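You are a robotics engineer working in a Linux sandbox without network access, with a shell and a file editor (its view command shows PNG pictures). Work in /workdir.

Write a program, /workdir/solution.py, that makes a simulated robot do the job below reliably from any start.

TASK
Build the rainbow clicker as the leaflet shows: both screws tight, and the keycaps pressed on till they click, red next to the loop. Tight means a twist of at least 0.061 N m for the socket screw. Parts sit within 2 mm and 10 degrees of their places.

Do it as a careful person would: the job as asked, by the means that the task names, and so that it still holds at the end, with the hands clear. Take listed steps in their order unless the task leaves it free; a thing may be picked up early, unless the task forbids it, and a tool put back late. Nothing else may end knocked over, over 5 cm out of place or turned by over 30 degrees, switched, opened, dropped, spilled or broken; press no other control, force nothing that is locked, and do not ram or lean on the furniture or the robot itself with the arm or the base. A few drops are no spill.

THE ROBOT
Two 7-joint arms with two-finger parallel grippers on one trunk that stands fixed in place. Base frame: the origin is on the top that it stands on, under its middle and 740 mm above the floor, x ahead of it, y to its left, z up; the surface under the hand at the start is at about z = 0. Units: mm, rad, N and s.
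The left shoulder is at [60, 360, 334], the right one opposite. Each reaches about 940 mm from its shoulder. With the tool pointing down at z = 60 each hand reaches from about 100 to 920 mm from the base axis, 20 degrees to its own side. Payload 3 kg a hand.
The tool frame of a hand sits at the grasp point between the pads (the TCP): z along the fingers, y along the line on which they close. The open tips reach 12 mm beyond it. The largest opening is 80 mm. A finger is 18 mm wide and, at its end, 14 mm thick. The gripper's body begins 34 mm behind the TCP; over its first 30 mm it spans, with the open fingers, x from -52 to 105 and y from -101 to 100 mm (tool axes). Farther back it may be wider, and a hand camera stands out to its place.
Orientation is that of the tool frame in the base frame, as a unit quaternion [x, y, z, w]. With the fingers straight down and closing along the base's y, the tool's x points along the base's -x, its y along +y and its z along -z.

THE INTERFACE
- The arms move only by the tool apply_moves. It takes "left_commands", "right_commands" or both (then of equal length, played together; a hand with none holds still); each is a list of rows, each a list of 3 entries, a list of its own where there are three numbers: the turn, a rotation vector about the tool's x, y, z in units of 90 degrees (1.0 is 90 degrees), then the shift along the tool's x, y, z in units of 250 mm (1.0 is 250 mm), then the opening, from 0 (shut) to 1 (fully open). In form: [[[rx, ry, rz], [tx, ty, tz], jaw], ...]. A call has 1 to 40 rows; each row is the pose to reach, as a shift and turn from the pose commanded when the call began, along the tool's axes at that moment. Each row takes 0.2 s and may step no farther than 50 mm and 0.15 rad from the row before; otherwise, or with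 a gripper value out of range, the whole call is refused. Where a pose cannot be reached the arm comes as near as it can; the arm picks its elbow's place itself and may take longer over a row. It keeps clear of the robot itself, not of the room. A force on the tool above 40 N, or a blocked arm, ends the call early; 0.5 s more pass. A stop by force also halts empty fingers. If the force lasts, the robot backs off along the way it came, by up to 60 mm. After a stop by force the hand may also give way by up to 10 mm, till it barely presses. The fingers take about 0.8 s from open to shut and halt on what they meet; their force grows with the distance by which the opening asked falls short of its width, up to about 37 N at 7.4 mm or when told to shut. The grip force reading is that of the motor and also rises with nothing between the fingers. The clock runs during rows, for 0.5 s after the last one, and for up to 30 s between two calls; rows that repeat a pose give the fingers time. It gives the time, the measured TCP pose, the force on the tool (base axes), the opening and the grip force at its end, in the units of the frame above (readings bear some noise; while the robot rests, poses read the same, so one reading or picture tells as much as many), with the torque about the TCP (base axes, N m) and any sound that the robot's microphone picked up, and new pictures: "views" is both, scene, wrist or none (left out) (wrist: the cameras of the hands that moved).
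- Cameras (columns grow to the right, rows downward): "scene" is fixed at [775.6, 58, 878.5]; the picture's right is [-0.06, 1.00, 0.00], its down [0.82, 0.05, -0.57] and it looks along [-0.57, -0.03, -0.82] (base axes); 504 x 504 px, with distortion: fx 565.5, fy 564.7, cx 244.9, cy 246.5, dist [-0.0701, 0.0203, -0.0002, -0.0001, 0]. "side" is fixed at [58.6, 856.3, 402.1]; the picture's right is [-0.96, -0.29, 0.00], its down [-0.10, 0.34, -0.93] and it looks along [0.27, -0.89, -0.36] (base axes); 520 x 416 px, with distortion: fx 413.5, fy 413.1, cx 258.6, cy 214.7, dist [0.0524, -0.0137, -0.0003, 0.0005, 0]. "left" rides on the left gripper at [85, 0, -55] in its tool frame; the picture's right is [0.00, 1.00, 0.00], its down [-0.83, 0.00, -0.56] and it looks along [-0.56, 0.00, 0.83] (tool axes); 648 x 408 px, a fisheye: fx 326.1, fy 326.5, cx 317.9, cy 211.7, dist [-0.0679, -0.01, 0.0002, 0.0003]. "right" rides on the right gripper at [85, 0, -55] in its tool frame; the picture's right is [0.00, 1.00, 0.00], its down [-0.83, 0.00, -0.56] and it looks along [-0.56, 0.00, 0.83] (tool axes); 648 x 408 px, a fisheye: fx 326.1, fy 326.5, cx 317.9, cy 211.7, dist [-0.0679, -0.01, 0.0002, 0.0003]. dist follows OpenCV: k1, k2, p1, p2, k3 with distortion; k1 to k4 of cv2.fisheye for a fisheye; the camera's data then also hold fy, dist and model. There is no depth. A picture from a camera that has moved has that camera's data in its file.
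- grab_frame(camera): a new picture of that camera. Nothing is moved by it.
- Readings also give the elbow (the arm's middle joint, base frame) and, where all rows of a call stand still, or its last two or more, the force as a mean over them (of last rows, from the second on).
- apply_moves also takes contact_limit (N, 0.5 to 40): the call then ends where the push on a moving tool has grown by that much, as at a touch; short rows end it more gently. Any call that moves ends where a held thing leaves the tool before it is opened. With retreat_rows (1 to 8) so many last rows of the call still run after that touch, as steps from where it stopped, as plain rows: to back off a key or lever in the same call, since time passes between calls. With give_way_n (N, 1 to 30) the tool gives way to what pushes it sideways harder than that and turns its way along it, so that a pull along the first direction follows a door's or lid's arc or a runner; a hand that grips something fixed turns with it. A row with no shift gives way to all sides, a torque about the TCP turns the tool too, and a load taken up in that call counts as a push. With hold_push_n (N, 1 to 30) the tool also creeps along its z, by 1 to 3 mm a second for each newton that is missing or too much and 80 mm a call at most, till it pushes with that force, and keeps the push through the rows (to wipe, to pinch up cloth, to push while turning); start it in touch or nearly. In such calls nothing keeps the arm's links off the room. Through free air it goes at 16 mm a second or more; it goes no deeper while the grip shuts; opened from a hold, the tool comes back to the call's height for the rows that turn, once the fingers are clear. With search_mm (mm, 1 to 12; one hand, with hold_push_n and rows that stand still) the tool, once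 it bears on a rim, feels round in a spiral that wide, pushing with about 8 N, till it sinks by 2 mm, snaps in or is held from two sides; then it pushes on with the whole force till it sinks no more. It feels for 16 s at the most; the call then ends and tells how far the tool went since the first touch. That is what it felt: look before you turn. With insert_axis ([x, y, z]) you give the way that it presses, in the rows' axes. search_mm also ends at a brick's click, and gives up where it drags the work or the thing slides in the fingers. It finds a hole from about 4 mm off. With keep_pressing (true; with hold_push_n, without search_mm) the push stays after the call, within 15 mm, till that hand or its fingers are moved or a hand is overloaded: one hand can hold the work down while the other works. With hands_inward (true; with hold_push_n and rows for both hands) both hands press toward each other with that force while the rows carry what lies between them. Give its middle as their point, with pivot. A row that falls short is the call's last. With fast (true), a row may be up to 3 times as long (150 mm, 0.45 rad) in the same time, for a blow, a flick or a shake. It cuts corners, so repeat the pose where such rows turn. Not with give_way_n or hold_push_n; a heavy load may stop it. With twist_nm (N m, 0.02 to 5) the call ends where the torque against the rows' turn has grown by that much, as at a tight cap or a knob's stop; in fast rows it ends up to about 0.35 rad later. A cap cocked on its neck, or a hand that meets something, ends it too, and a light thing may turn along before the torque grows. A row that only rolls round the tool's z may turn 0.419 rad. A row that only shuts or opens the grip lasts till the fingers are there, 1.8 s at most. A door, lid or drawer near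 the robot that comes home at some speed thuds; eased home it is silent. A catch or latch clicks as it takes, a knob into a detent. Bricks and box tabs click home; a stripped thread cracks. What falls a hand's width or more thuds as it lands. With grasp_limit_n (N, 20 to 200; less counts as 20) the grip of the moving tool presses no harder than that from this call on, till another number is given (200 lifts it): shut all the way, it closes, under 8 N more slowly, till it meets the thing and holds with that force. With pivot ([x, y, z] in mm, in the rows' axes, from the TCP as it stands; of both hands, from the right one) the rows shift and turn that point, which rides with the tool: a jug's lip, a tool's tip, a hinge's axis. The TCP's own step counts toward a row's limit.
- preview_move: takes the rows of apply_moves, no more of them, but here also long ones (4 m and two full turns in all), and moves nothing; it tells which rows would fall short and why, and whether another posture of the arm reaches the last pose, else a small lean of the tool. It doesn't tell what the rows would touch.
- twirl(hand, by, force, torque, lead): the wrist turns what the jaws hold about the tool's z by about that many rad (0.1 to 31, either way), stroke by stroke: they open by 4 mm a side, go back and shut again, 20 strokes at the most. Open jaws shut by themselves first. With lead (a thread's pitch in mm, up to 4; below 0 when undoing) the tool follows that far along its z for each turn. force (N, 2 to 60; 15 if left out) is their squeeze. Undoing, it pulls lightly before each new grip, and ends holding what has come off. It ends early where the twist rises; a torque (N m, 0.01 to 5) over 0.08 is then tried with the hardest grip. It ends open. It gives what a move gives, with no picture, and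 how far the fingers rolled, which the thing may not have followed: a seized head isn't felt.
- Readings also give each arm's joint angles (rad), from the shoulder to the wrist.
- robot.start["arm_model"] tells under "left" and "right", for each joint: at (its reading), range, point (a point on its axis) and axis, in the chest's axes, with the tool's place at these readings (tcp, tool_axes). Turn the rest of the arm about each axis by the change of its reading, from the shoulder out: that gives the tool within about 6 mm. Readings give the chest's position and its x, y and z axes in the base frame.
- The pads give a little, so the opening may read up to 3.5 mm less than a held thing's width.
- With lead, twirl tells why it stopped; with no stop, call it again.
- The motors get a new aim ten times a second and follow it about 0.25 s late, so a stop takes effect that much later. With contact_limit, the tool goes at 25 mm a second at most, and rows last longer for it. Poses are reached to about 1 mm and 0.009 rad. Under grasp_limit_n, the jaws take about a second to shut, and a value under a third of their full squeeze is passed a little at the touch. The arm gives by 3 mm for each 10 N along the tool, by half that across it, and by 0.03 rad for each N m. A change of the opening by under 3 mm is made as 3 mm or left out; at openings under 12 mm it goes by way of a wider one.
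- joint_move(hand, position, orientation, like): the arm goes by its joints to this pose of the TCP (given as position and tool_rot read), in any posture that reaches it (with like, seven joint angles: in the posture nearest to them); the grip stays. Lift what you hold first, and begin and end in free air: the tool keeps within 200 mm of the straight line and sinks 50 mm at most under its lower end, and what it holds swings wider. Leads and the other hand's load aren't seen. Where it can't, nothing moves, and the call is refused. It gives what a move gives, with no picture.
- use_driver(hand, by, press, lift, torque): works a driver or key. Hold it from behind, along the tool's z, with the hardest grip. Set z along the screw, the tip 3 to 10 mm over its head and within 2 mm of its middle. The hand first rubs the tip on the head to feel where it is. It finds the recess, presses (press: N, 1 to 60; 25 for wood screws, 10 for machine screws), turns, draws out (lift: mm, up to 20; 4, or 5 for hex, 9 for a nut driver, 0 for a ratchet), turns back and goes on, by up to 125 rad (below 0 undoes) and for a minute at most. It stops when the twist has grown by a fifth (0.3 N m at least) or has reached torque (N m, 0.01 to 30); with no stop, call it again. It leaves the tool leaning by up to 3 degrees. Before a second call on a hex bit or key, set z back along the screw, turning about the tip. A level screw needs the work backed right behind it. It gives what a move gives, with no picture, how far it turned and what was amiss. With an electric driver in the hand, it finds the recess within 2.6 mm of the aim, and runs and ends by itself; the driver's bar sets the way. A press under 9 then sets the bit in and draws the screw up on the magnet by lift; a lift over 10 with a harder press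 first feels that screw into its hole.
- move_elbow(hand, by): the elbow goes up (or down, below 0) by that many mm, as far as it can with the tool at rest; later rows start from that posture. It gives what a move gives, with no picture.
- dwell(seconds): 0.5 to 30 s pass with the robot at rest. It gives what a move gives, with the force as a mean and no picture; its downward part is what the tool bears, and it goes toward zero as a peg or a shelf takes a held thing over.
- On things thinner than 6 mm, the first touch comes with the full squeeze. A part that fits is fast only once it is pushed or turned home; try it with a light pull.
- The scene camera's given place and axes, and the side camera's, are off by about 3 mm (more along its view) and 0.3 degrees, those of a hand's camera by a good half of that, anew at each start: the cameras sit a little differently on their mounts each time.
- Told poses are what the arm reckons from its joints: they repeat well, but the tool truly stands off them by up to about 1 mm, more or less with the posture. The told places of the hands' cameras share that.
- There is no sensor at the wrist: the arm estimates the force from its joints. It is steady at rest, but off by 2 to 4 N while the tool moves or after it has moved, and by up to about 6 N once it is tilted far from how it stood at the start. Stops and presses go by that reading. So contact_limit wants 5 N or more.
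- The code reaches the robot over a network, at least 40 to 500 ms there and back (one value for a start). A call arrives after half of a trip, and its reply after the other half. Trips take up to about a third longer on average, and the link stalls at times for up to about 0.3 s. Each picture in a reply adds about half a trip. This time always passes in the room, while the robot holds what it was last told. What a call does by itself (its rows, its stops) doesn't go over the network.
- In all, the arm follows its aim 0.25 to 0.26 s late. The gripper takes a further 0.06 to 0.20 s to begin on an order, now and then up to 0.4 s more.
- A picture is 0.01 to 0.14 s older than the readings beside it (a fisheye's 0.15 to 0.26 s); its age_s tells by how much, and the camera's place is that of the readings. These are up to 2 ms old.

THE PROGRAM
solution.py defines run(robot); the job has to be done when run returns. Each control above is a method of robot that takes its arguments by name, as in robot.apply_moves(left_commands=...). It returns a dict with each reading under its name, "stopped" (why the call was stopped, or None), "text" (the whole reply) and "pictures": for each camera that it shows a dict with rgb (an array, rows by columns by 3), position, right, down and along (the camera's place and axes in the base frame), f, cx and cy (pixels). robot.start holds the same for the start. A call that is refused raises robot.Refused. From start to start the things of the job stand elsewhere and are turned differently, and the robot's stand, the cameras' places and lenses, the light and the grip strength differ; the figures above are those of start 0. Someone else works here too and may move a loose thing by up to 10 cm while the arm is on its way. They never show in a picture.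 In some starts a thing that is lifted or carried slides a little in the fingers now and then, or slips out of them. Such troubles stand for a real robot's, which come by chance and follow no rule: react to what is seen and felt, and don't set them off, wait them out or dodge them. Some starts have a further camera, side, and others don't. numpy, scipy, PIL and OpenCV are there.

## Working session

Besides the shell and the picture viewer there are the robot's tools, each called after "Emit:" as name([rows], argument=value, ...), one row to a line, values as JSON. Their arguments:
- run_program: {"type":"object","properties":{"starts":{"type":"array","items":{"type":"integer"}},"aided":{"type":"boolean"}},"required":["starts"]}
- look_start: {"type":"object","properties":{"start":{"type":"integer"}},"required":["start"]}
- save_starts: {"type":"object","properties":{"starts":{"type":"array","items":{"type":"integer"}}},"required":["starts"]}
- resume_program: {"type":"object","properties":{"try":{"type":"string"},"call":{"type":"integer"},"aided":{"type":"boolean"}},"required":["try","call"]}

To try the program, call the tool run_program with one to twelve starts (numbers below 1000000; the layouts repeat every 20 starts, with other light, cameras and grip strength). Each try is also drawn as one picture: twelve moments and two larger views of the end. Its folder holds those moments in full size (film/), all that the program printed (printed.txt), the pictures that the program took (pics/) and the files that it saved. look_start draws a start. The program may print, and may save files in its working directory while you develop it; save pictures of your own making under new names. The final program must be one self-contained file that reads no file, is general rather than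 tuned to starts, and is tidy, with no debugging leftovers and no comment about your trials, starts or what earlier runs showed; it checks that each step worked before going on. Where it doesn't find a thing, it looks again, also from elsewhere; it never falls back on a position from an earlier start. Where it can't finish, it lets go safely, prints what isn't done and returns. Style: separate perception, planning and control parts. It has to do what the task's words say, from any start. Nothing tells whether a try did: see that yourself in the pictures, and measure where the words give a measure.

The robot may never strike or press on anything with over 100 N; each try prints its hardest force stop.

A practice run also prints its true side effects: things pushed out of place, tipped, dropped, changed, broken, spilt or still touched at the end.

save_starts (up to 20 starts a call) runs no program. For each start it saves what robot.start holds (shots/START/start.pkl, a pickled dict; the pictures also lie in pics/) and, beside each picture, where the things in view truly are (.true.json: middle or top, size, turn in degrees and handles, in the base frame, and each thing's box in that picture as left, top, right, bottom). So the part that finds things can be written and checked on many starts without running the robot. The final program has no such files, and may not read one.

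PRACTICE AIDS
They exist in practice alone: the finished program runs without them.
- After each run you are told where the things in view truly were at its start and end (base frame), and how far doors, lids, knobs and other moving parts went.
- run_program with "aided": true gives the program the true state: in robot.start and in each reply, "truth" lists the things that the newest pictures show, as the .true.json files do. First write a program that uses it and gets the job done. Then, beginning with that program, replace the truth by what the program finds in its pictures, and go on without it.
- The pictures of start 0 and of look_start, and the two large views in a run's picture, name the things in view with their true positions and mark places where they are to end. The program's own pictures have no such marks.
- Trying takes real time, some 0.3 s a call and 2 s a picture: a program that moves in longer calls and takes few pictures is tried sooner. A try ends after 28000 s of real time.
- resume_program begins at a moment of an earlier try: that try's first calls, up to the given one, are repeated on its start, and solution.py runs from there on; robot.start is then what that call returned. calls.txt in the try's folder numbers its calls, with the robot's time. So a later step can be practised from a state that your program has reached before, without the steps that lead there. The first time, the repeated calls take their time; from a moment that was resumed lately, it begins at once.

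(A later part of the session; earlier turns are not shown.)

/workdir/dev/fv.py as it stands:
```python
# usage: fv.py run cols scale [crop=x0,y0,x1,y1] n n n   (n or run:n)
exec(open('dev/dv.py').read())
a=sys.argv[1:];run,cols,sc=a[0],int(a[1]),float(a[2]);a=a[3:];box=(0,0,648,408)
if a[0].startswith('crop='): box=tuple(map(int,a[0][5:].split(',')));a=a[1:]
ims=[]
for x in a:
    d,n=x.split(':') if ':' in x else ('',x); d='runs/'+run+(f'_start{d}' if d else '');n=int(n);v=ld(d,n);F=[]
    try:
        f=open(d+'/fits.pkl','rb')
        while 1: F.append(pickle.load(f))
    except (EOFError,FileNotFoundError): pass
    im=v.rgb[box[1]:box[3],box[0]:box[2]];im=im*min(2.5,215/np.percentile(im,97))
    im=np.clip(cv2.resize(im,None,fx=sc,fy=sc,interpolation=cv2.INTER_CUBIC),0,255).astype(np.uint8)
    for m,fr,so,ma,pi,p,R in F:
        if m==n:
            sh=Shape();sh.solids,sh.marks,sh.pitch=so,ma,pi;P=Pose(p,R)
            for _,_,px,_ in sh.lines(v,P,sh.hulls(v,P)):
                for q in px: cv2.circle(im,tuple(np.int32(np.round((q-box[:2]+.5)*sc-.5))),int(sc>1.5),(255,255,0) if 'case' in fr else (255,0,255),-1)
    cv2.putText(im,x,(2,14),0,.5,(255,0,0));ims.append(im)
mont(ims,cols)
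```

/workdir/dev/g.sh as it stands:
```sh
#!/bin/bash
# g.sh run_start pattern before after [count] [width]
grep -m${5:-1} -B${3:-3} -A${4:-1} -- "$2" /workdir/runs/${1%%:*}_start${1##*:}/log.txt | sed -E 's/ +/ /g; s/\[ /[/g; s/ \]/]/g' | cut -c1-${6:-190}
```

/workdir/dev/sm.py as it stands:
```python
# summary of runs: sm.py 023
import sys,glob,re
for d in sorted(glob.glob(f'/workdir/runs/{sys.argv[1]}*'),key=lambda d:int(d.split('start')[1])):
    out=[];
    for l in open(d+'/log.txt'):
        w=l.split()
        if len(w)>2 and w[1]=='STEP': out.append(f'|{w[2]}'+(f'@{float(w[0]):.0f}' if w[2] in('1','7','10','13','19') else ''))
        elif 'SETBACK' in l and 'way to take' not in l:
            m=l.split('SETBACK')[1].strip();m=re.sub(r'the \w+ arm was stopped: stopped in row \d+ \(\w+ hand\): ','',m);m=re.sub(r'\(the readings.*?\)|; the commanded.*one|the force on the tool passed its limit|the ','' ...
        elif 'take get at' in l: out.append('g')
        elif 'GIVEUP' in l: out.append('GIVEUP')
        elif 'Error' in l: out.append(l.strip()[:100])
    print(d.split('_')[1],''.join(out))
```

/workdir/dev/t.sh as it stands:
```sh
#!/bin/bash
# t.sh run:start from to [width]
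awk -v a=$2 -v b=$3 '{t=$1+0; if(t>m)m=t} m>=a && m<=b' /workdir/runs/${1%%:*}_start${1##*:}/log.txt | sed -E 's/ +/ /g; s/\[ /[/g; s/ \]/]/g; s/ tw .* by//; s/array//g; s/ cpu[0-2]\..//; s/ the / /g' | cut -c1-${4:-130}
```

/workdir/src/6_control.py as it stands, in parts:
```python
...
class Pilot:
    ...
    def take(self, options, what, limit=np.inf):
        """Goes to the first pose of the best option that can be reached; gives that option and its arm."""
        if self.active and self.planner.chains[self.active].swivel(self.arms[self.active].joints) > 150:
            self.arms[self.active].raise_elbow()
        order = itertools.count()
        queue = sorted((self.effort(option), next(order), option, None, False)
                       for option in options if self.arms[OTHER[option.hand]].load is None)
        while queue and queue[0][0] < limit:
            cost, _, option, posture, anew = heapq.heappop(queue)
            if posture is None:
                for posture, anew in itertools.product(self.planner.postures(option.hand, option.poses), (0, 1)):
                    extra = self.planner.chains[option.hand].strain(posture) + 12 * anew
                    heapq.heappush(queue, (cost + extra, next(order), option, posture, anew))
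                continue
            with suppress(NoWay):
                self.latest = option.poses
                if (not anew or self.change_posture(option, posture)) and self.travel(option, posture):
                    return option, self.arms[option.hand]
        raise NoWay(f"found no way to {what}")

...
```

Emit:
run_program(starts=[21,22,26,27,30,32,33,34,36,37,38,39], aided=true)

```text
start 21: the program ran to its end; ended at 3001 s after 1703 calls; force stops 0; side effects: none; picture: runs/037_start21/film.png
truly, at the start (base frame, mm): key switch middle [174.0, 74.0, 1.0], turned -131.0 degrees; key switch middle [125.0, 240.0, 1.0], turned -46.0 degrees; key switch middle [285.0, 281.0, -2.0], turned -85.0 degrees; key switch middle [405.0, -86.0, 9.0], turned -108.0 degrees; key switch middle [312.0, 118.0, 9.0], turned -81.0 degrees; key switch middle [240.0, 215.0, 9.0], turned 101.0 degrees; top plate middle [338.0, -17.0, 12.0], turned -93.0 degrees; keycap middle [302.0, -215.0, 6.0], turned -83.0 degrees; keycap middle [155.0, -286.0, -2.0], turned 3.0 degrees; keycap middle [305.0, -170.0, 6.0], turned -90.0 degrees; keycap middle [76.0, -53.0, -2.0], turned -117.0 degrees; keycap middle [300.0, -260.0, 6.0], turned -76.0 degrees; keycap middle [257.0, -236.0, 6.0], turned 173.0 degrees; socket screw middle [402.0, 126.0, 3.0], turned -102.0 degrees; socket screw middle [380.0, 95.0, 3.0], turned -68.0 degrees; clicker leaflet middle [581.0, 72.0, 124.0], turned -98.0 degrees
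truly, at the end (base frame, mm): key switch middle [248.0, -23.0, 20.0], turned -93.0 degrees; key switch middle [125.0, 240.0, 1.0], turned -46.0 degrees; key switch middle [391.0, -104.0, 7.0], turned 149.0 degrees; key switch middle [252.0, 55.0, 20.0], turned 177.0 degrees; key switch middle [251.0, 29.0, 20.0], turned -3.0 degrees; key switch middle [250.0, 3.0, 20.0], turned 177.0 degrees; top plate middle [248.0, -9.0, 20.0], turned -93.0 degrees; keycap middle [252.0, 55.0, 33.0], turned -93.0 degrees; keycap middle [251.0, 29.0, 33.0], turned 87.0 degrees; keycap middle [250.0, 3.0, 33.0], turned -93.0 degrees; keycap middle [248.0, -23.0, 33.0], turned -93.0 degrees; keycap middle [345.0, -16.0, 6.0], turned 180.0 degrees; keycap middle [258.0, -234.0, 6.0], turned 173.0 degrees; socket screw middle [244.0, -103.0, 19.0], turned -80.0 degrees; socket screw middle [254.0, 84.0, 19.0], turned -74.0 degrees; clicker board middle [309.0, -13.0, 13.0], turned -93.0 degrees
GIVEUP 5
GIVEUP 6
GIVEUP 17
CRASH SystemExit()

start 22: the program ran to its end; ended at 1654 s after 1031 calls; force stops 0; side effects: none; picture: runs/037_start22/film.png
truly, at the start (base frame, mm): key switch middle [175.0, 190.0, 2.0], turned -114.0 degrees; key switch middle [304.0, 190.0, 2.0], turned 92.0 degrees; key switch middle [191.0, 51.0, 10.0], turned -11.0 degrees; key switch middle [388.0, 66.0, 10.0], turned -24.0 degrees; key switch middle [383.0, -74.0, 10.0], turned 68.0 degrees; key switch middle [49.0, 98.0, 2.0], turned 150.0 degrees; top plate middle [342.0, -128.0, 13.0], turned -85.0 degrees; keycap middle [362.0, -315.0, 7.0], turned -133.0 degrees; keycap middle [196.0, -377.0, -1.0], turned -39.0 degrees; keycap middle [346.0, -275.0, 7.0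], turned -158.0 degrees; keycap middle [275.0, -289.0, 7.0], turned -103.0 degrees; keycap middle [356.0, -404.0, 5.0], turned 6.0 degrees; keycap middle [214.0, -314.0, 7.0], turned -115.0 degrees; socket screw middle [439.0, 76.0, -4.0], turned 56.0 degrees; socket screw middle [410.0, 27.0, 4.0], turned -146.0 degrees; hex screwdriver middle [406.0, -359.0, 53.0], turned -85.0 degrees
truly, at the end (base frame, mm): key switch middle [257.0, -174.0, 21.0], turned -85.0 degrees; key switch middle [253.0, -122.0, 21.0], turned 95.0 degrees; key switch middle [255.0, -148.0, 21.0], turned -85.0 degrees; key switch middle [251.0, -96.0, 21.0], turned -85.0 degrees; key switch middle [249.0, -71.0, 21.0], turned 5.0 degrees; key switch middle [259.0, -200.0, 21.0], turned 94.0 degrees; top plate middle [254.0, -135.0, 21.0], turned -85.0 degrees; keycap middle [249.0, -71.0, 34.0], turned 95.0 degrees; keycap middle [251.0, -96.0, 34.0], turned -85.0 degrees; keycap middle [253.0, -122.0, 34.0], turned -175.0 degrees; keycap middle [255.0, -148.0, 34.0], turned -175.0 degrees; keycap middle [257.0, -174.0, 34.0], turned -85.0 degrees; keycap middle [259.0, -200.0, 34.0], turned -86.0 degrees; socket screw middle [261.0, -229.0, 21.0], turned -105.0 degrees; socket screw middle [246.0, -42.0, 21.0], turned -59.0 degrees; hex screwdriver middle [406.0, -359.0, 53.0], turned -85.0 degrees
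The clicker is built.

start 26: the program ran to its end; ended at 2395 s after 1378 calls; force stops 0; side effects: none; picture: runs/037_start26/film.png
truly, at the start (base frame, mm): key switch middle [178.0, 142.0, 18.0], turned 112.0 degrees; key switch middle [73.0, 182.0, 10.0], turned -125.0 degrees; key switch middle [278.0, 334.0, 10.0], turned 46.0 degrees; key switch middle [369.0, -47.0, 18.0], turned 149.0 degrees; key switch middle [381.0, -139.0, 10.0], turned 124.0 degrees; key switch middle [264.0, 263.0, 10.0], turned -68.0 degrees; top plate middle [287.0, -25.0, 20.0], turned -97.0 degrees; keycap middle [240.0, -221.0, 15.0], turned -87.0 degrees; keycap middle [141.0, -257.0, 15.0], turned 52.0 degrees; keycap middle [245.0, -176.0, 15.0], turned -94.0 degrees; keycap middle [89.0, -155.0, 7.0], turned -74.0 degrees; keycap middle [234.0, -266.0, 15.0], turned -80.0 degrees; keycap middle [185.0, -215.0, 15.0], turned -108.0 degrees; socket screw middle [341.0, 152.0, 11.0], turned -76.0 degrees; socket screw middle [356.0, 77.0, 11.0], turned -52.0 degrees; clicker leaflet middle [554.0, 14.0, 133.0], turned -95.0 degrees
truly, at the end (base frame, mm): key switch middle [206.0, 50.0, 29.0], turned 173.0 degrees; key switch middle [203.0, 24.0, 29.0], turned 83.0 degrees; key switch middle [191.0, -79.0, 29.0], turned 83.0 degrees; key switch middle [194.0, -53.0, 29.0], turned 83.0 degrees; key switch middle [200.0, -2.0, 29.0], turned 173.0 degrees; key switch middle [197.0, -28.0, 29.0], turned -97.0 degrees; top plate middle [199.0, -15.0, 28.0], turned -97.0 degrees; keycap middle [206.0, 50.0, 41.0], turned -7.0 degrees; keycap middle [141.0, -256.0, 15.0], turned 52.0 degrees; keycap middle [200.0, -2.0, 41.0], turned 174.0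 degrees; keycap middle [197.0, -28.0, 41.0], turned -7.0 degrees; keycap middle [194.0, -53.0, 41.0], turned 173.0 degrees; keycap middle [191.0, -79.0, 41.0], turned -97.0 degrees; socket screw middle [209.0, 79.0, 28.0], turned -24.0 degrees; socket screw middle [188.0, -108.0, 28.0], turned -75.0 degrees; folded yellow t-shirt middle [352.0, -477.0, 39.0], turned -95.0 degrees
GIVEUP 14
The clicker is built.

start 27: the program ran to its end; ended at 1940 s after 1243 calls; force stops 0; side effects: none; picture: runs/037_start27/film.png
truly, at the start (base frame, mm): key switch middle [241.0, 243.0, 11.0], turned -72.0 degrees; key switch middle [288.0, 385.0, 3.0], turned 133.0 degrees; key switch middle [179.0, 222.0, 0.0], turned -111.0 degrees; key switch middle [461.0, 65.0, 0.0], turned -15.0 degrees; key switch middle [455.0, 25.0, 0.0], turned 46.0 degrees; key switch middle [248.0, 374.0, 3.0], turned -175.0 degrees; top plate middle [339.0, 28.0, 13.0], turned -94.0 degrees; keycap middle [290.0, -170.0, 8.0], turned -85.0 degrees; keycap middle [239.0, -241.0, 5.0], turned -9.0 degrees; keycap middle [303.0, -125.0, 8.0], turned -91.0 degrees; keycap middle [180.0, -144.0, 8.0], turned 52.0 degrees; keycap middle [284.0, -245.0, 6.0], turned -49.0 degrees; keycap middle [244.0, -166.0, 8.0], turned -105.0 degrees; socket screw middle [415.0, 251.0, 5.0], turned -149.0 degrees; socket screw middle [349.0, 209.0, 5.0], turned -92.0 degrees; clicker leaflet middle [584.0, 101.0, 126.0], turned -92.0 degrees
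truly, at the end (base frame, mm): key switch middle [256.0, 100.0, 22.0], turned -4.0 degrees; key switch middle [248.0, -4.0, 22.0], turned 176.0 degrees; key switch middle [254.0, 74.0, 22.0], turned 86.0 degrees; key switch middle [252.0, 48.0, 22.0], turned -94.0 degrees; key switch middle [250.0, 22.0, 22.0], turned 176.0 degrees; key switch middle [246.0, -30.0, 22.0], turned -95.0 degrees; top plate middle [251.0, 35.0, 22.0], turned -94.0 degrees; keycap middle [256.0, 100.0, 34.0], turned 86.0 degrees; keycap middle [254.0, 74.0, 34.0], turned -4.0 degrees; keycap middle [252.0, 48.0, 34.0], turned -4.0 degrees; keycap middle [250.0, 22.0, 34.0], turned -4.0 degrees; keycap middle [248.0, -4.0, 34.0], turned 86.0 degrees; keycap middle [246.0, -30.0, 34.0], turned 175.0 degrees; socket screw middle [243.0, -59.0, 21.0], turned -149.0 degrees; socket screw middle [258.0, 129.0, 21.0], turned -117.0 degrees; folded yellow t-shirt middle [421.0, -422.0, 32.0], turned -93.0 degrees
The clicker is built.

start 30: the program ran to its end; ended at 2601 s after 1945 calls; force stops 0; side effects: none; picture: runs/037_start30/film.png
truly, at the start (base frame, mm): key switch middle [166.0, 164.0, 4.0], turned 50.0 degrees; key switch middle [169.0, 309.0, 1.0], turned -73.0 degrees; key switch middle [196.0, 362.0, 1.0], turned -121.0 degrees; key switch middle [438.0, 31.0, 1.0], turned 154.0 degrees; key switch middle [433.0, 114.0, 1.0], turned 127.0 degrees; key switch middle [149.0, 259.0, -2.0], turned -135.0 degrees; top plate middle [336.0, 38.0, 12.0], turned -86.0 degrees; keycap middle [324.0, -164.0, 6.0], turned -76.0 degrees; keycap middle [248.0, -230.0, 6.0], turned -76.0 degrees; keycap middle [321.0, -119.0, 6.0], turned -83.0 degrees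; keycap middle [222.0, -152.0, 6.0], turned -74.0 degrees; keycap middle [336.0, -238.0, 5.0], turned -160.0 degrees; keycap middle [132.0, -121.0, -2.0], turned -162.0 degrees; socket screw middle [327.0, 257.0, 3.0], turned 167.0 degrees; socket screw middle [423.0, 177.0, -1.0], turned 10.0 degrees; clicker leaflet middle [563.0, 112.0, 125.0], turned -88.0 degrees
truly, at the end (base frame, mm): key switch middle [244.0, 94.0, 20.0], turned -86.0 degrees; key switch middle [169.0, 309.0, 1.0], turned -73.0 degrees; key switch middle [245.0, 68.0, 20.0], turned 4.0 degrees; key switch middle [247.0, 42.0, 20.0], turned -176.0 degrees; key switch middle [249.0, 17.0, 20.0], turned -176.0 degrees; key switch middle [251.0, -10.0, 20.0], turned -176.0 degrees; top plate middle [248.0, 30.0, 20.0], turned -86.0 degrees; keycap middle [244.0, 94.0, 33.0], turned -86.0 degrees; keycap middle [245.0, 68.0, 33.0], turned -176.0 degrees; keycap middle [247.0, 42.0, 33.0], turned 4.0 degrees; keycap middle [249.0, 17.0, 33.0], turned -86.0 degrees; keycap middle [251.0, -10.0, 33.0], turned 94.0 degrees; keycap middle [253.0, -35.0, 30.0], turned -176.0 degrees; socket screw middle [241.0, 123.0, 20.0], turned -35.0 degrees; socket screw middle [254.0, -64.0, 20.0], turned 80.0 degrees; yellow t-shirt middle [405.0, 480.0, 25.0], its own corners (two of the hem, then the upper outer ends) [[416.0, 416.0, -7.0], [408.0, 463.0, -7.0], [502.0, 521.0, -7.0], [336.0, 422.0, -7.0]], the middle of its top edge [412.0, 560.0, -6.0], 19% lying open
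GIVEUP 6
GIVEUP 18
The clicker is built.

start 32: the program ran to its end; ended at 1985 s after 1286 calls; force stops 2, the hardest at 50 N; side effects: none; picture: runs/037_start32/film.png
truly, at the start (base frame, mm): key switch middle [240.0, 358.0, 17.0], turned -2.0 degrees; key switch middle [182.0, 366.0, 17.0], turned -105.0 degrees; key switch middle [150.0, 413.0, 17.0], turned 152.0 degrees; key switch middle [405.0, 287.0, 9.0], turned 9.0 degrees; key switch middle [318.0, 16.0, 17.0], turned 34.0 degrees; key switch middle [254.0, 458.0, 9.0], turned -143.0 degrees; top plate middle [300.0, 151.0, 20.0], turned -88.0 degrees; keycap middle [282.0, -50.0, 14.0], turned -78.0 degrees; keycap middle [212.0, -110.0, 14.0], turned 163.0 degrees; keycap middle [280.0, -5.0, 14.0], turned -85.0 degrees; keycap middle [157.0, -30.0, 14.0], turned -6.0 degrees; keycap middle [292.0, -103.0, 14.0], turned -22.0 degrees; keycap middle [141.0, -113.0, 6.0], turned 33.0 degrees; socket screw middle [405.0, 337.0, 3.0], turned 148.0 degrees; socket screw middle [353.0, 243.0, 11.0], turned -41.0 degrees; clicker leaflet middle [545.0, 228.0, 132.0], turned -86.0 degrees
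truly, at the end (base frame, mm): key switch middle [210.0, 187.0, 28.0], turned -88.0 degrees; key switch middle [209.0, 213.0, 28.0], turned -88.0 degrees; key switch middle [213.0, 83.0, 28.0], turned 92.0 degrees; key switch middle [212.0, 109.0, 28.0], turned 92.0 degrees; key switch middle [211.0, 161.0, 28.0], turned 92.0 degrees; key switch middle [211.0, 135.0, 28.0], turned -88.0 degrees; top plate middle [211.0, 148.0, 28.0], turned -88.0 degrees; keycap middle [282.0, -50.0, 14.0], turned -78.0 degrees; keycap middle [213.0, -110.0, 14.0], turned 163.0 degrees; keycap middle [211.0, 18.0, 14.0], turned -84.0 degrees; keycap middle [157.0, -30.0, 14.0], turned -6.0 degrees; keycap middle [292.0, -103.0, 14.0], turned -22.0 degrees; keycap middle [141.0, -113.0, 6.0], turned 33.0 degrees; socket screw middle [213.0, 54.0, 32.0], turned -44.0 degrees; socket screw middle [201.0, 293.0, 11.0], turned -18.0 degrees; hex screwdriver middle [353.0, -83.0, 60.0], turned -89.0 degrees
GIVEUP 9
GIVEUP 10
GIVEUP 11
CRASH SystemExit()

start 33: the program ran to its end; ended at 1782 s after 2255 calls; force stops 7, the hardest at 71 N; side effects: clicker driver is still touched; picture: runs/037_start33/film.png
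truly, at the start (base frame, mm): key switch middle [253.0, 250.0, 2.0], turned -123.0 degrees; key switch middle [282.0, 286.0, 2.0], turned 168.0 degrees; key switch middle [66.0, 53.0, 2.0], turned 9.0 degrees; key switch middle [387.0, -41.0, 10.0], turned -88.0 degrees; key switch middle [421.0, -103.0, 10.0], turned -126.0 degrees; key switch middle [102.0, 262.0, 2.0], turned 23.0 degrees; top plate middle [332.0, -37.0, 13.0], turned -89.0 degrees; keycap middle [309.0, -237.0, 7.0], turned -79.0 degrees; keycap middle [176.0, -263.0, 4.0], turned -103.0 degrees; keycap middle [309.0, -192.0, 7.0], turned -86.0 degrees; keycap middle [219.0, -182.0, 7.0], turned -23.0 degrees; keycap middle [309.0, -282.0, 7.0], turned -72.0 degrees; keycap middle [269.0, -237.0, 7.0], turned 110.0 degrees; socket screw middle [448.0, 144.0, -4.0], turned -40.0 degrees; socket screw middle [409.0, 56.0, 4.0], turned -110.0 degrees; clicker leaflet middle [581.0, -1.0, 125.0], turned -93.0 degrees
truly, at the end (base frame, mm): key switch middle [242.0, 2.0, 21.0], turned -90.0 degrees; key switch middle [242.0, -77.0, 21.0], turned -180.0 degrees; key switch middle [242.0, -25.0, 21.0], turned 0.0 degrees; key switch middle [242.0, 28.0, 21.0], turned 0.0 degrees; key switch middle [242.0, -50.0, 21.0], turned -180.0 degrees; key switch middle [102.0, 262.0, 2.0], turned 23.0 degrees; top plate middle [243.0, -37.0, 21.0], turned -90.0 degrees; keycap middle [309.0, -237.0, 7.0], turned -79.0 degrees; keycap middle [175.0, -263.0, 4.0], turned -103.0 degrees; keycap middle [309.0, -192.0, 7.0], turned -87.0 degrees; keycap middle [220.0, -182.0, 7.0], turned -23.0 degrees; keycap middle [309.0, -282.0, 7.0], turned -73.0 degrees; keycap middle [269.0, -237.0, 7.0], turned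 110.0 degrees; socket screw middle [448.0, 144.0, -4.0], turned -40.0 degrees; socket screw middle [242.0, 56.0, 20.0], turned -58.0 degrees; hex screwdriver middle [242.0, 57.0, 106.0], turned 134.0 degrees
GIVEUP 6
GIVEUP 9
GIVEUP 11
CRASH SystemExit()

start 34: the program ran to its end; ended at 1891 s after 1368 calls; force stops 11, the hardest at 106 N; side effects: none; picture: runs/037_start34/film.png
truly, at the start (base frame, mm): key switch middle [123.0, 144.0, 2.0], turned -127.0 degrees; key switch middle [181.0, 210.0, 10.0], turned 112.0 degrees; key switch middle [173.0, 260.0, 10.0], turned -117.0 degrees; key switch middle [382.0, 139.0, 10.0], turned 177.0 degrees; key switch middle [428.0, 191.0, 2.0], turned 170.0 degrees; key switch middle [160.0, 159.0, 2.0], turned -3.0 degrees; top plate middle [329.0, 32.0, 12.0], turned -87.0 degrees; keycap middle [314.0, -169.0, 7.0], turned -77.0 degrees; keycap middle [258.0, -245.0, 6.0], turned -32.0 degrees; keycap middle [312.0, -124.0, 7.0], turned -84.0 degrees; keycap middle [175.0, -124.0, 3.0], turned -161.0 degrees; keycap middle [316.0, -214.0, 7.0], turned -70.0 degrees; keycap middle [259.0, -172.0, 7.0], turned -98.0 degrees; socket screw middle [329.0, 206.0, 3.0], turned -61.0 degrees; socket screw middle [433.0, 130.0, -4.0], turned -178.0 degrees; hex screwdriver middle [385.0, -201.0, 53.0], turned -87.0 degrees
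truly, at the end (base frame, mm): key switch middle [165.0, 160.0, 21.0], turned 172.0 degrees; key switch middle [158.0, 108.0, 21.0], turned 82.0 degrees; key switch middle [155.0, 83.0, 21.0], turned 172.0 degrees; key switch middle [169.0, 186.0, 21.0], turned 82.0 degrees; key switch middle [162.0, 134.0, 21.0], turned 82.0 degrees; key switch middle [172.0, 211.0, 21.0], turned 82.0 degrees; top plate middle [163.0, 147.0, 21.0], turned -98.0 degrees; keycap middle [201.0, -61.0, 7.0], turned -88.0 degrees; keycap middle [244.0, -249.0, -1.0], turned 4.0 degrees; keycap middle [207.0, -16.0, 7.0], turned -94.0 degrees; keycap middle [66.0, -35.0, -1.0], turned -176.0 degrees; keycap middle [195.0, -105.0, 7.0], turned -80.0 degrees; keycap middle [146.0, -53.0, 7.0], turned -109.0 degrees; socket screw middle [169.0, 291.0, 3.0], turned -5.0 degrees; socket screw middle [151.0, 70.0, 27.0], turned 177.0 degrees; hex screwdriver middle [267.0, -102.0, 53.0], turned -128.0 degrees
GIVEUP 10
GIVEUP 11
GIVEUP 12
CRASH SystemExit()

start 36: the program ran to its end; ended at 1442 s after 965 calls; force stops 0; side effects: none; picture: runs/037_start36/film.png
truly, at the start (base frame, mm): key switch middle [225.0, 215.0, 8.0], turned -134.0 degrees; key switch middle [309.0, 265.0, 0.0], turned 163.0 degrees; key switch middle [170.0, 220.0, -4.0], turned -23.0 degrees; key switch middle [425.0, -72.0, 8.0], turned -125.0 degrees; key switch middle [486.0, 45.0, 0.0], turned -25.0 degrees; key switch middle [297.0, 94.0, 8.0], turned 135.0 degrees; top plate middle [347.0, -52.0, 10.0], turned -89.0 degrees; keycap middle [324.0, -253.0, 5.0], turned -79.0 degrees; keycap middle [232.0, -309.0, 5.0], turned 171.0 degrees; keycap middle [323.0, -208.0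, 5.0], turned -86.0 degrees; keycap middle [204.0, -238.0, 5.0], turned -165.0 degrees; keycap middle [335.0, -293.0, 5.0], turned -153.0 degrees; keycap middle [269.0, -253.0, 5.0], turned -100.0 degrees; socket screw middle [382.0, 171.0, 1.0], turned -59.0 degrees; socket screw middle [359.0, 126.0, 1.0], turned -106.0 degrees; clicker leaflet middle [616.0, -62.0, 123.0], turned -89.0 degrees
truly, at the end (base frame, mm): key switch middle [257.0, -14.0, 19.0], turned -90.0 degrees; key switch middle [258.0, -92.0, 19.0], turned -180.0 degrees; key switch middle [258.0, -66.0, 19.0], turned -179.0 degrees; key switch middle [257.0, 12.0, 19.0], turned -180.0 degrees; key switch middle [258.0, -118.0, 19.0], turned -180.0 degrees; key switch middle [258.0, -40.0, 19.0], turned -180.0 degrees; top plate middle [258.0, -53.0, 18.0], turned -89.0 degrees; keycap middle [257.0, 12.0, 31.0], turned 90.0 degrees; keycap middle [257.0, -14.0, 31.0], turned 90.0 degrees; keycap middle [258.0, -40.0, 31.0], turned -180.0 degrees; keycap middle [258.0, -66.0, 31.0], turned -90.0 degrees; keycap middle [258.0, -92.0, 31.0], turned 90.0 degrees; keycap middle [258.0, -118.0, 31.0], turned -180.0 degrees; socket screw middle [258.0, -147.0, 18.0], turned -19.0 degrees; socket screw middle [257.0, 41.0, 18.0], turned -82.0 degrees; folded yellow t-shirt middle [468.0, -493.0, 29.0], turned -88.0 degrees
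The clicker is built.

start 37: the program ran to its end; ended at 1693 s after 985 calls; force stops 0; side effects: none; picture: runs/037_start37/film.png
truly, at the start (base frame, mm): key switch middle [170.0, 222.0, 9.0], turned 9.0 degrees; key switch middle [184.0, 317.0, 9.0], turned -25.0 degrees; key switch middle [284.0, 243.0, 17.0], turned -101.0 degrees; key switch middle [438.0, 154.0, 9.0], turned 37.0 degrees; key switch middle [419.0, 277.0, 17.0], turned 32.0 degrees; key switch middle [289.0, 354.0, 9.0], turned 92.0 degrees; top plate middle [341.0, 43.0, 20.0], turned -87.0 degrees; keycap middle [325.0, -158.0, 14.0], turned -77.0 degrees; keycap middle [139.0, -85.0, 6.0], turned 86.0 degrees; keycap middle [323.0, -113.0, 14.0], turned -84.0 degrees; keycap middle [155.0, -136.0, 6.0], turned -109.0 degrees; keycap middle [327.0, -203.0, 14.0], turned -70.0 degrees; keycap middle [270.0, -160.0, 14.0], turned -98.0 degrees; socket screw middle [413.0, 240.0, 11.0], turned -176.0 degrees; socket screw middle [346.0, 170.0, 11.0], turned -46.0 degrees; hex screwdriver middle [396.0, -189.0, 60.0], turned -87.0 degrees
truly, at the end (base frame, mm): key switch middle [250.0, 26.0, 28.0], turned -177.0 degrees; key switch middle [248.0, 52.0, 28.0], turned -177.0 degrees; key switch middle [246.0, 104.0, 28.0], turned -177.0 degrees; key switch middle [251.0, 0.0, 28.0], turned 3.0 degrees; key switch middle [247.0, 78.0, 28.0], turned 93.0 degrees; key switch middle [252.0, -26.0, 28.0], turned 93.0 degrees; top plate middle [249.0, 39.0, 28.0], turned -87.0 degrees; keycap middle [246.0, 104.0, 41.0], turned -87.0 degrees; keycap middle [247.0, 78.0, 41.0], turned 3.0 degrees; keycap middle [248.0, 52.0, 41.0], turned 2.0 degrees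; keycap middle [250.0, 26.0, 41.0], turned -87.0 degrees; keycap middle [251.0, 0.0, 41.0], turned 93.0 degrees; keycap middle [253.0, -26.0, 41.0], turned -177.0 degrees; socket screw middle [254.0, -55.0, 27.0], turned -179.0 degrees; socket screw middle [245.0, 133.0, 27.0], turned -129.0 degrees; yellow t-shirt middle [419.0, 484.0, 33.0], its own corners (two of the hem, then the upper outer ends) [[429.0, 419.0, 1.0], [422.0, 467.0, 1.0], [517.0, 523.0, 1.0], [349.0, 427.0, 1.0]], the middle of its top edge [429.0, 563.0, 1.0], 19% lying open
The clicker is built.

start 38: the program ran to its end; ended at 1164 s after 1031 calls; force stops 0; side effects: clicker driver is still touched; picture: runs/037_start38/film.png
truly, at the start (base frame, mm): key switch middle [289.0, 251.0, 8.0], turned -68.0 degrees; key switch middle [39.0, 129.0, 8.0], turned -16.0 degrees; key switch middle [168.0, 110.0, 16.0], turned -67.0 degrees; key switch middle [386.0, 69.0, 16.0], turned 62.0 degrees; key switch middle [415.0, -133.0, 16.0], turned 135.0 degrees; key switch middle [135.0, 275.0, 8.0], turned 56.0 degrees; top plate middle [334.0, -53.0, 18.0], turned -83.0 degrees; keycap middle [332.0, -255.0, 13.0], turned -73.0 degrees; keycap middle [224.0, -303.0, 13.0], turned -57.0 degrees; keycap middle [327.0, -210.0, 13.0], turned -80.0 degrees; keycap middle [197.0, -233.0, 10.0], turned -83.0 degrees; keycap middle [337.0, -299.0, 13.0], turned -66.0 degrees; keycap middle [278.0, -261.0, 13.0], turned -94.0 degrees; socket screw middle [394.0, 151.0, 9.0], turned -59.0 degrees; socket screw middle [319.0, 102.0, 9.0], turned -163.0 degrees; hex screwdriver middle [406.0, -281.0, 59.0], turned -83.0 degrees
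truly, at the end (base frame, mm): key switch middle [249.0, -102.0, 27.0], turned 6.0 degrees; key switch middle [243.0, -50.0, 27.0], turned 6.0 degrees; key switch middle [240.0, -24.0, 27.0], turned -84.0 degrees; key switch middle [238.0, 1.0, 27.0], turned -84.0 degrees; key switch middle [246.0, -76.0, 27.0], turned 96.0 degrees; key switch middle [251.0, -128.0, 27.0], turned 96.0 degrees; top plate middle [245.0, -63.0, 26.0], turned -84.0 degrees; keycap middle [332.0, -255.0, 13.0], turned -73.0 degrees; keycap middle [224.0, -302.0, 13.0], turned -57.0 degrees; keycap middle [327.0, -210.0, 13.0], turned -80.0 degrees; keycap middle [197.0, -232.0, 9.0], turned -83.0 degrees; keycap middle [337.0, -299.0, 13.0], turned -66.0 degrees; keycap middle [278.0, -261.0, 13.0], turned -94.0 degrees; socket screw middle [255.0, -156.0, 31.0], turned 3.0 degrees; socket screw middle [234.0, 30.0, 26.0], turned -141.0 degrees; hex screwdriver middle [425.0, -294.0, 116.0], turned -86.0 degrees
GIVEUP 11
GIVEUP 12
GIVEUP 13
CRASH SystemExit()

start 39: the program ran to its end; ended at 2220 s after 1460 calls; force stops 1, the hardest at 42 N; side effects: none; picture: runs/037_start39/film.png
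truly, at the start (base frame, mm): key switch middle [167.0, 113.0, 6.0], turned -107.0 degrees; key switch middle [284.0, 184.0, 14.0], turned -11.0 degrees; key switch middle [232.0, 304.0, 6.0], turned -139.0 degrees; key switch middle [431.0, -46.0, 6.0], turned 166.0 degrees; key switch middle [375.0, -10.0, 14.0], turned -19.0 degrees; key switch middle [173.0, 203.0, 6.0], turned -6.0 degrees; top plate middle [326.0, 12.0, 17.0], turned -95.0 degrees; keycap middle [307.0, -186.0, 11.0], turned -119.0 degrees; keycap middle [214.0, -269.0, 3.0], turned 127.0 degrees; keycap middle [289.0, -141.0, 11.0], turned -92.0 degrees; keycap middle [157.0, -119.0, 8.0], turned 138.0 degrees; keycap middle [285.0, -262.0, 9.0], turned 0.0 degrees; keycap middle [230.0, -181.0, 11.0], turned -106.0 degrees; socket screw middle [439.0, 230.0, 4.0], turned 24.0 degrees; socket screw middle [432.0, 72.0, 0.0], turned 150.0 degrees; hex screwdriver middle [352.0, -226.0, 57.0], turned -95.0 degrees
truly, at the end (base frame, mm): key switch middle [244.0, 88.0, 25.0], turned 175.0 degrees; key switch middle [239.0, 36.0, 25.0], turned -95.0 degrees; key switch middle [235.0, -16.0, 25.0], turned -95.0 degrees; key switch middle [233.0, -42.0, 25.0], turned 85.0 degrees; key switch middle [242.0, 62.0, 25.0], turned -95.0 degrees; key switch middle [237.0, 10.0, 25.0], turned -95.0 degrees; top plate middle [239.0, 23.0, 25.0], turned -95.0 degrees; keycap middle [244.0, 88.0, 38.0], turned 175.0 degrees; keycap middle [242.0, 62.0, 38.0], turned 175.0 degrees; keycap middle [239.0, 36.0, 38.0], turned -95.0 degrees; keycap middle [345.0, -103.0, 11.0], turned -30.0 degrees; keycap middle [235.0, -16.0, 38.0], turned -95.0 degrees; keycap middle [233.0, -42.0, 38.0], turned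 175.0 degrees; socket screw middle [230.0, -71.0, 24.0], turned -60.0 degrees; socket screw middle [246.0, 117.0, 24.0], turned 70.0 degrees; folded yellow t-shirt middle [406.0, -438.0, 36.0], turned -93.0 degrees
GIVEUP 16
The clicker is built.
```

```bash
cd /workdir; python dev/sm.py 037 | sed 's/found no way/NW/g; s/+++++*/+*/g' | cut -c1-800
```

```text
start21 |0|1@122|2|3|4[held thing left tool v35]|5ggggg[cannot get switch to lie well v55]ggggg+ggGIVEUP|6ggggg[cannot get switch to lie well v91]ggggg+ggGIVEUP|7@1438|8g|9g|10@1704|11|12|13@2118|14g|15|16g|17g[blue keycap does not click v185][blue keycap has slid in fingers v189]+*GIVEUPif _S['t'] - _S.get('begun', 1e9) > 520: raise TimeoutErrorTimeoutError
start22 |0|1@121|2|3|4|5g|6[NW to park v49][left arm cannot get out of way v49]g|7@481|8g|9g|10@729|11|12|13@1152g|14g|15|16|17g|18g|19@1643
start26 |0|1@116|2|3|4|5|6|7@519|8g|9g|10@776|11[key misses screw v80]|12|13@1338|14gGIVEUP|15|16|17g[NW to lay blue keycap down v105]|18|19@2388
start27 |0|1@97|2gggg|3ggggg[missed switch v54]gg|4ggg|5|6|7@1007|8|9g|10@1146|11|12|13@1493g|14g|15|16|17g|18|19@1929
start30 |0|1@98g|2g|3g|4g|5gg|6[NW to get at switch v68]+++[cannot get at switch v68]g[right arm fell short v71]g+g+*GIVEUP|7@1200|8|9g|10@1404|11|12|13@1733|14|15|16[green keycap has slid in fingers v135]|17g|18[purple keycap does not click v157]+*GIVEUP|19@2589
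start32 |0|1@127g|2|3g|4|5g[held thing left tool v46]|6gg|7@734|8g[case is not where it was v81]|9g[missed screw v90]g[screw is no longer where it was v95]g+g+gGIVEUP|10@1435[key misses screw v118]+*GIVEUP|11GIVEUPValueError: not enough values to unpack (expected 1, got 0)ValueError: not enough values to unpack (expected 1, got 0)
start33 |0|1@92|2|3g|4|5|6[NW to get at switch v47]+++[cannot get at switch v47]+*GIVEUP|7@953|8g|9g[missed screw v84]g+g+g[screw is no longer where it was v99]g+g[ at 47 N  v109]GIVEUP|10@1617|11GIVEUPValueError: not enough values to unpack (expected 1, got 0)ValueError: not enough values to unpack (expected 1, got 0)
start34 |0|1@106|2|3|4|5|6g|7@413|8|9g|10@639[cannot find screwdriver v146][ at 47 N  v150][ at 40 N  v153][ at 80 N  v159][ at 82 N  v159][ at 44 N  v159][ at 42 N  v160]GIVEUP|11[ at 53 N  v161][ at 73 N  v162][ at 106 N  v163][ at 66 N  v164][ at 52 N  v165][cannot find screwdriver v197]+GIVEUP|12[cannot find screwdriver v261]++GIVEUP
start36 |0|1@98|2|3|4gggg|5|6g|7@534|8|9g|10@723|11|12|13@1107|14|15|16|17g|18|19@1430
start37 |0|1@113|2|3g|4|5g|6|7@550|8g|9g|10@802|11|12|13@1251|14[NW to bring orange keycap to its place v97]|15|16|17[blue keycap has slid in fingers v116]|18|19@1680
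start38 |0|1@92|2|3|4g|5[NW to bring switch to its place v45]|6g[left arm fell short v59]g|7@574|8|9g|10@750|11[screwdriver has slid in fingers v99]+*GIVEUP+++|12[screwdriver has slid in fingers v116]+*GIVEUP+++|13@1125[screwdriver has slid in fingers v133]+*GIVEUP
start39 |0|1@103|2|3[left arm was stopped: stopped (left hand): held thing left tool v30]|4|5g[held thing left tool v48]|6|7@505|8g|9g|10@743[held thing left tool v90]g|11|12|13@1227g|14g|15|16g[held thing left tool v134]g+g[green keycap does not click v156]+*GIVEUP|17g|18|19@2208
```

```bash
cd /workdir && dev/t.sh 037:34 639 700 150 | grep -v "take see" | head -14; dev/g.sh 037:34 "47 N" 6 1 1 170; python dev/fv.py 037 3 0.8 34:74 34:75 34:76
```

```text
 658.3 fit screwdriver [75, 76] [375.14 -195.62 0.36] y30.9 t0.0 s-0.03 True TRUE [9.9 -5.4 -0.] y-87.0 t0
 697.0 elbow [-0.57 0.63 1.25 2.59 -1.11 0.92 -3.09] [0.15 0.2 0.6 2.66 -0.58 0.57 -3.43]
1029.2 take see the screwdriver right c41 [430.71 -93.15 106.43] y-30.0 t165.0 [-1.9 -0.3 2.5 2.4 0.7 0.7 -2.6] cpu0.1
1030.1 SETBACK cannot find the screwdriver v146
1041.1 take see the screwdriver right c2 [241. -211.18 41.99] y-90.0 t150.0 [-1.5 -0.2 2.3 2.9 -0.4 0.6 -0.3] cpu0.3
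1046.7 take see the screwdriver right c38 [349. -236.17 101.54] y-90.0 t165.0 [-1.6 0.2 2. 2.9 -0.8 0.6 -0.5] cpu2.5
1050.3 take see the screwdriver right c18 [374.32 -81.55 86.6] y-120.0 t135.0 [-1.6 -0.7 2.4 2.1 0.2 1.4 -0.5] cpu0.1
1055.5 take see the screwdriver right c27 [402. -170. 111.36] y-0.0 t180.0 [-1.5 -0.1 2. 2.8 0.1 0.4 -2.7] cpu0.1
1060.0 STOP right the force on the tool passed its limit at 47 N (the readings are from after the stop) None [2. 0.8 -1.1] 80.0
1060.0 SETBACK the right arm was stopped: stopped in row 8 (right hand): the force on the tool passed its limit at 47 N (the readings are from after the stop); the comman
```

```bash
cd /workdir && sed -n 1,135p src/1_perception.py
```

```text
# ======================================================================================
# Perception: pictures
# ======================================================================================

CAP_COLOURS = ("red", "orange", "yellow", "green", "blue", "purple")
# Lowest and highest hue (degrees) and least saturation of each paint under white light.
PAINTS = {
    "red": (-20, 7, 0.3), "orange": (9, 24, 0.45), "yellow": (40, 66, 0.32),
    "green": (100, 148, 0.25), "blue": (200, 240, 0.3), "purple": (252, 305, 0.22),
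    "teal": (158, 187, 0.25), "stem": (194, 226, 0.33), "wood": (24, 40, 0.24), "handle": (72, 150, 0.3),
}
EDGE_DIRECTIONS = 8
NO_SHIFT = np.zeros((1, 3))


class View:
    """One picture of a hand's fisheye camera."""

    def __init__(self, picture, hand, tool, opening):
        left, _, right = np.linalg.svd(np.column_stack([picture[k] for k in ("right", "down", "along")]))
        self.told = Pose(picture["position"], left @ right)
        self.picture, self.hand, self.tool, self.opening = picture, hand, tool, opening
        self.focal = np.array([picture["f"], picture["fy"]])
        self.centre = np.array([picture["cx"], picture["cy"]])
        self.bend = np.r_[picture["dist"][::-1], 1.0]
        self.correct(np.zeros(6), np.ones(3))

    def correct(self, mount, gains):
        """Starts afresh from the picture, with the camera's true mount and its white balance."""
        for name in ("smooth", "edges"):
            vars(self).pop(name, None)
        self.camera, self.gains, self.maps = self.told.nudged(mount), np.float32(gains), {}
        self.clear = np.zeros(self.picture["rgb"].shape[:2], np.uint8)
        cv2.circle(self.clear, [int(c) for c in self.centre], int(0.95 * self.focal[0]), 1, -1)
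        self.clear[:3] = self.clear[-3:] = 0
        self.cover(finger_boxes(self.tool, self.opening))
        rim = self.project(self.tool(lattice([21], np.linspace(-110, 110, 23), [-31])))
        cv2.fillPoly(self.clear, [np.int32(np.vstack([rim, rim[::-1] + [0, 300]]))], 0)

    def cover(self, boxes):
        """Rules out the pixels that these boxes take up."""
        self.clear = self.uncovered(boxes)

    def uncovered(self, boxes):
        """The clear pixels that these boxes do not take up."""
        mask = self.clear.copy()
        for box in boxes:
            points = box.points(3 if box.half.max() < 30 else 9, box.margin)
            points = points[unit(points - self.camera.p) @ self.camera.R[:, 2] > 0.1]
            if len(points):
                cv2.fillConvexPoly(mask, cv2.convexHull(np.int32(np.round(self.project(points)))), 0)
        return mask

    def project(self, points):
        local = (np.asarray(points, float) - self.camera.p) @ self.camera.R
        radius = np.hypot(local[..., 0], local[..., 1]) + 1e-12
        angle = np.arctan2(radius, local[..., 2])
        scale = angle * np.polyval(self.bend, np.minimum(angle, 1.5) ** 2) / radius
        return local[..., :2] * scale[..., None] * self.focal + self.centre

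    def rays(self, pixels):
        flat = (np.asarray(pixels, float) - self.centre) / self.focal
        angle = bent = norm(flat, axis=-1, keepdims=True) + 1e-12
        for _ in range(8):
            angle = bent / np.polyval(self.bend, angle ** 2)
        return np.concatenate([flat / bent * np.sin(angle), np.cos(angle)], -1) @ self.camera.R.T

    def hit(self, pixels, height):
        rays = self.rays(pixels)
        return self.camera.p + rays * (height - self.camera.p[2]) / np.minimum(rays[..., 2:], -1e-3)

    def scale(self, point):
        """Pixels to the millimetre at a point."""
        return self.focal[0] / norm(point - self.camera.p, axis=-1)

    def sample(self, image, pixels):
        flat = np.float32(pixels).reshape(-1, 2)
        rows = np.resize(flat, (len(flat) // 1024 + 1, 1024, 2))
        values = cv2.remap(image, rows, None, cv2.INTER_LINEAR).reshape(-1, *image.shape[2:])
        return values[:len(flat)].reshape(np.shape(pixels)[:-1] + image.shape[2:])

    def read(self, image, points):
        return self.sample(image, self.project(points))

    def sees(self, points):
        return self.read(self.clear, points) > 0

    @property
    def rgb(self):
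        return np.float32(self.picture["rgb"] * self.gains)

    @cached_property
    def smooth(self):
        return cv2.GaussianBlur(self.rgb, (0, 0), 0.8)

    def glitter(self):
        """How surely each pixel lies in fine detail that is more than grain and runs more than one way."""
        light = cv2.GaussianBlur(self.smooth, (0, 0), 2)
        detail = (self.smooth - light) / (light.mean(2, keepdims=True) + 25)
        dx, dy = cv2.Sobel(detail, -1, 1, 0) / 8, cv2.Sobel(detail, -1, 0, 1) / 8
        xx, yy, xy = (cv2.GaussianBlur((a * b).sum(2), (0, 0), 2) for a, b in ((dx, dx), (dy, dy), (dx, dy)))
        weakest = np.sqrt(np.maximum(0, 0.47 * (xx + yy) - np.hypot((xx - yy) / 2, xy)))
        grain = np.median(weakest[self.clear > 0]) + 0.001
        return ramp(weakest, 1.1 * grain, 2.8 * grain)

    def tint(self, name):
        """How surely each pixel shows a paint, from 0 to 1."""
        hue, saturation, value = cv2.split(cv2.cvtColor(self.smooth, cv2.COLOR_RGB2HSV))
        if name == "black":
            backdrop = cv2.medianBlur(np.uint8(np.minimum(value, 254)), 81)
            return ramp(value / (backdrop + 1), 0.62, 0.38) * ramp(saturation, 0.6, 0.4)
        if name == "plain":
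            return ramp(saturation, 0.42, 0.22)
        if name == "grey":
            return self.tint("plain") * (1 - self.paint("black"))
        if name == "steel":
            return 0.35 + 0.45 * self.glitter()
        low, high, least = PAINTS[name]
        beyond = np.abs(wrap(hue - (low + high) / 2, 360)) - (high - low) / 2
        return ramp(beyond, 2, -2) * ramp(saturation, least - 0.07, least + 0.07) * ramp(saturation * value, 5, 11)

    def paint(self, name):
        """The tint of the clear pixels, kept for the next time."""
        if name not in self.maps:
            self.maps[name] = np.float32(self.tint(name) * self.clear)
        return self.maps[name]

    @cached_property
    def edges(self):
        """For each direction across an edge, how surely each pixel lies on such an edge."""
        light = cv2.GaussianBlur(self.smooth.mean(2), (0, 0), 4) + 25
        dx, dy = (cv2.Sobel(self.smooth, -1, *order) / 8 / light[..., None] for order in ((1, 0), (0, 1)))
        angles = np.arange(EDGE_DIRECTIONS) * np.pi / EDGE_DIRECTIONS
        slope = np.array([norm(dx * np.float32(np.cos(a)) + dy * np.float32(np.sin(a)), axis=2) for a in angles])
        along = np.roll(slope, EDGE_DIRECTIONS // 2, 0)
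```

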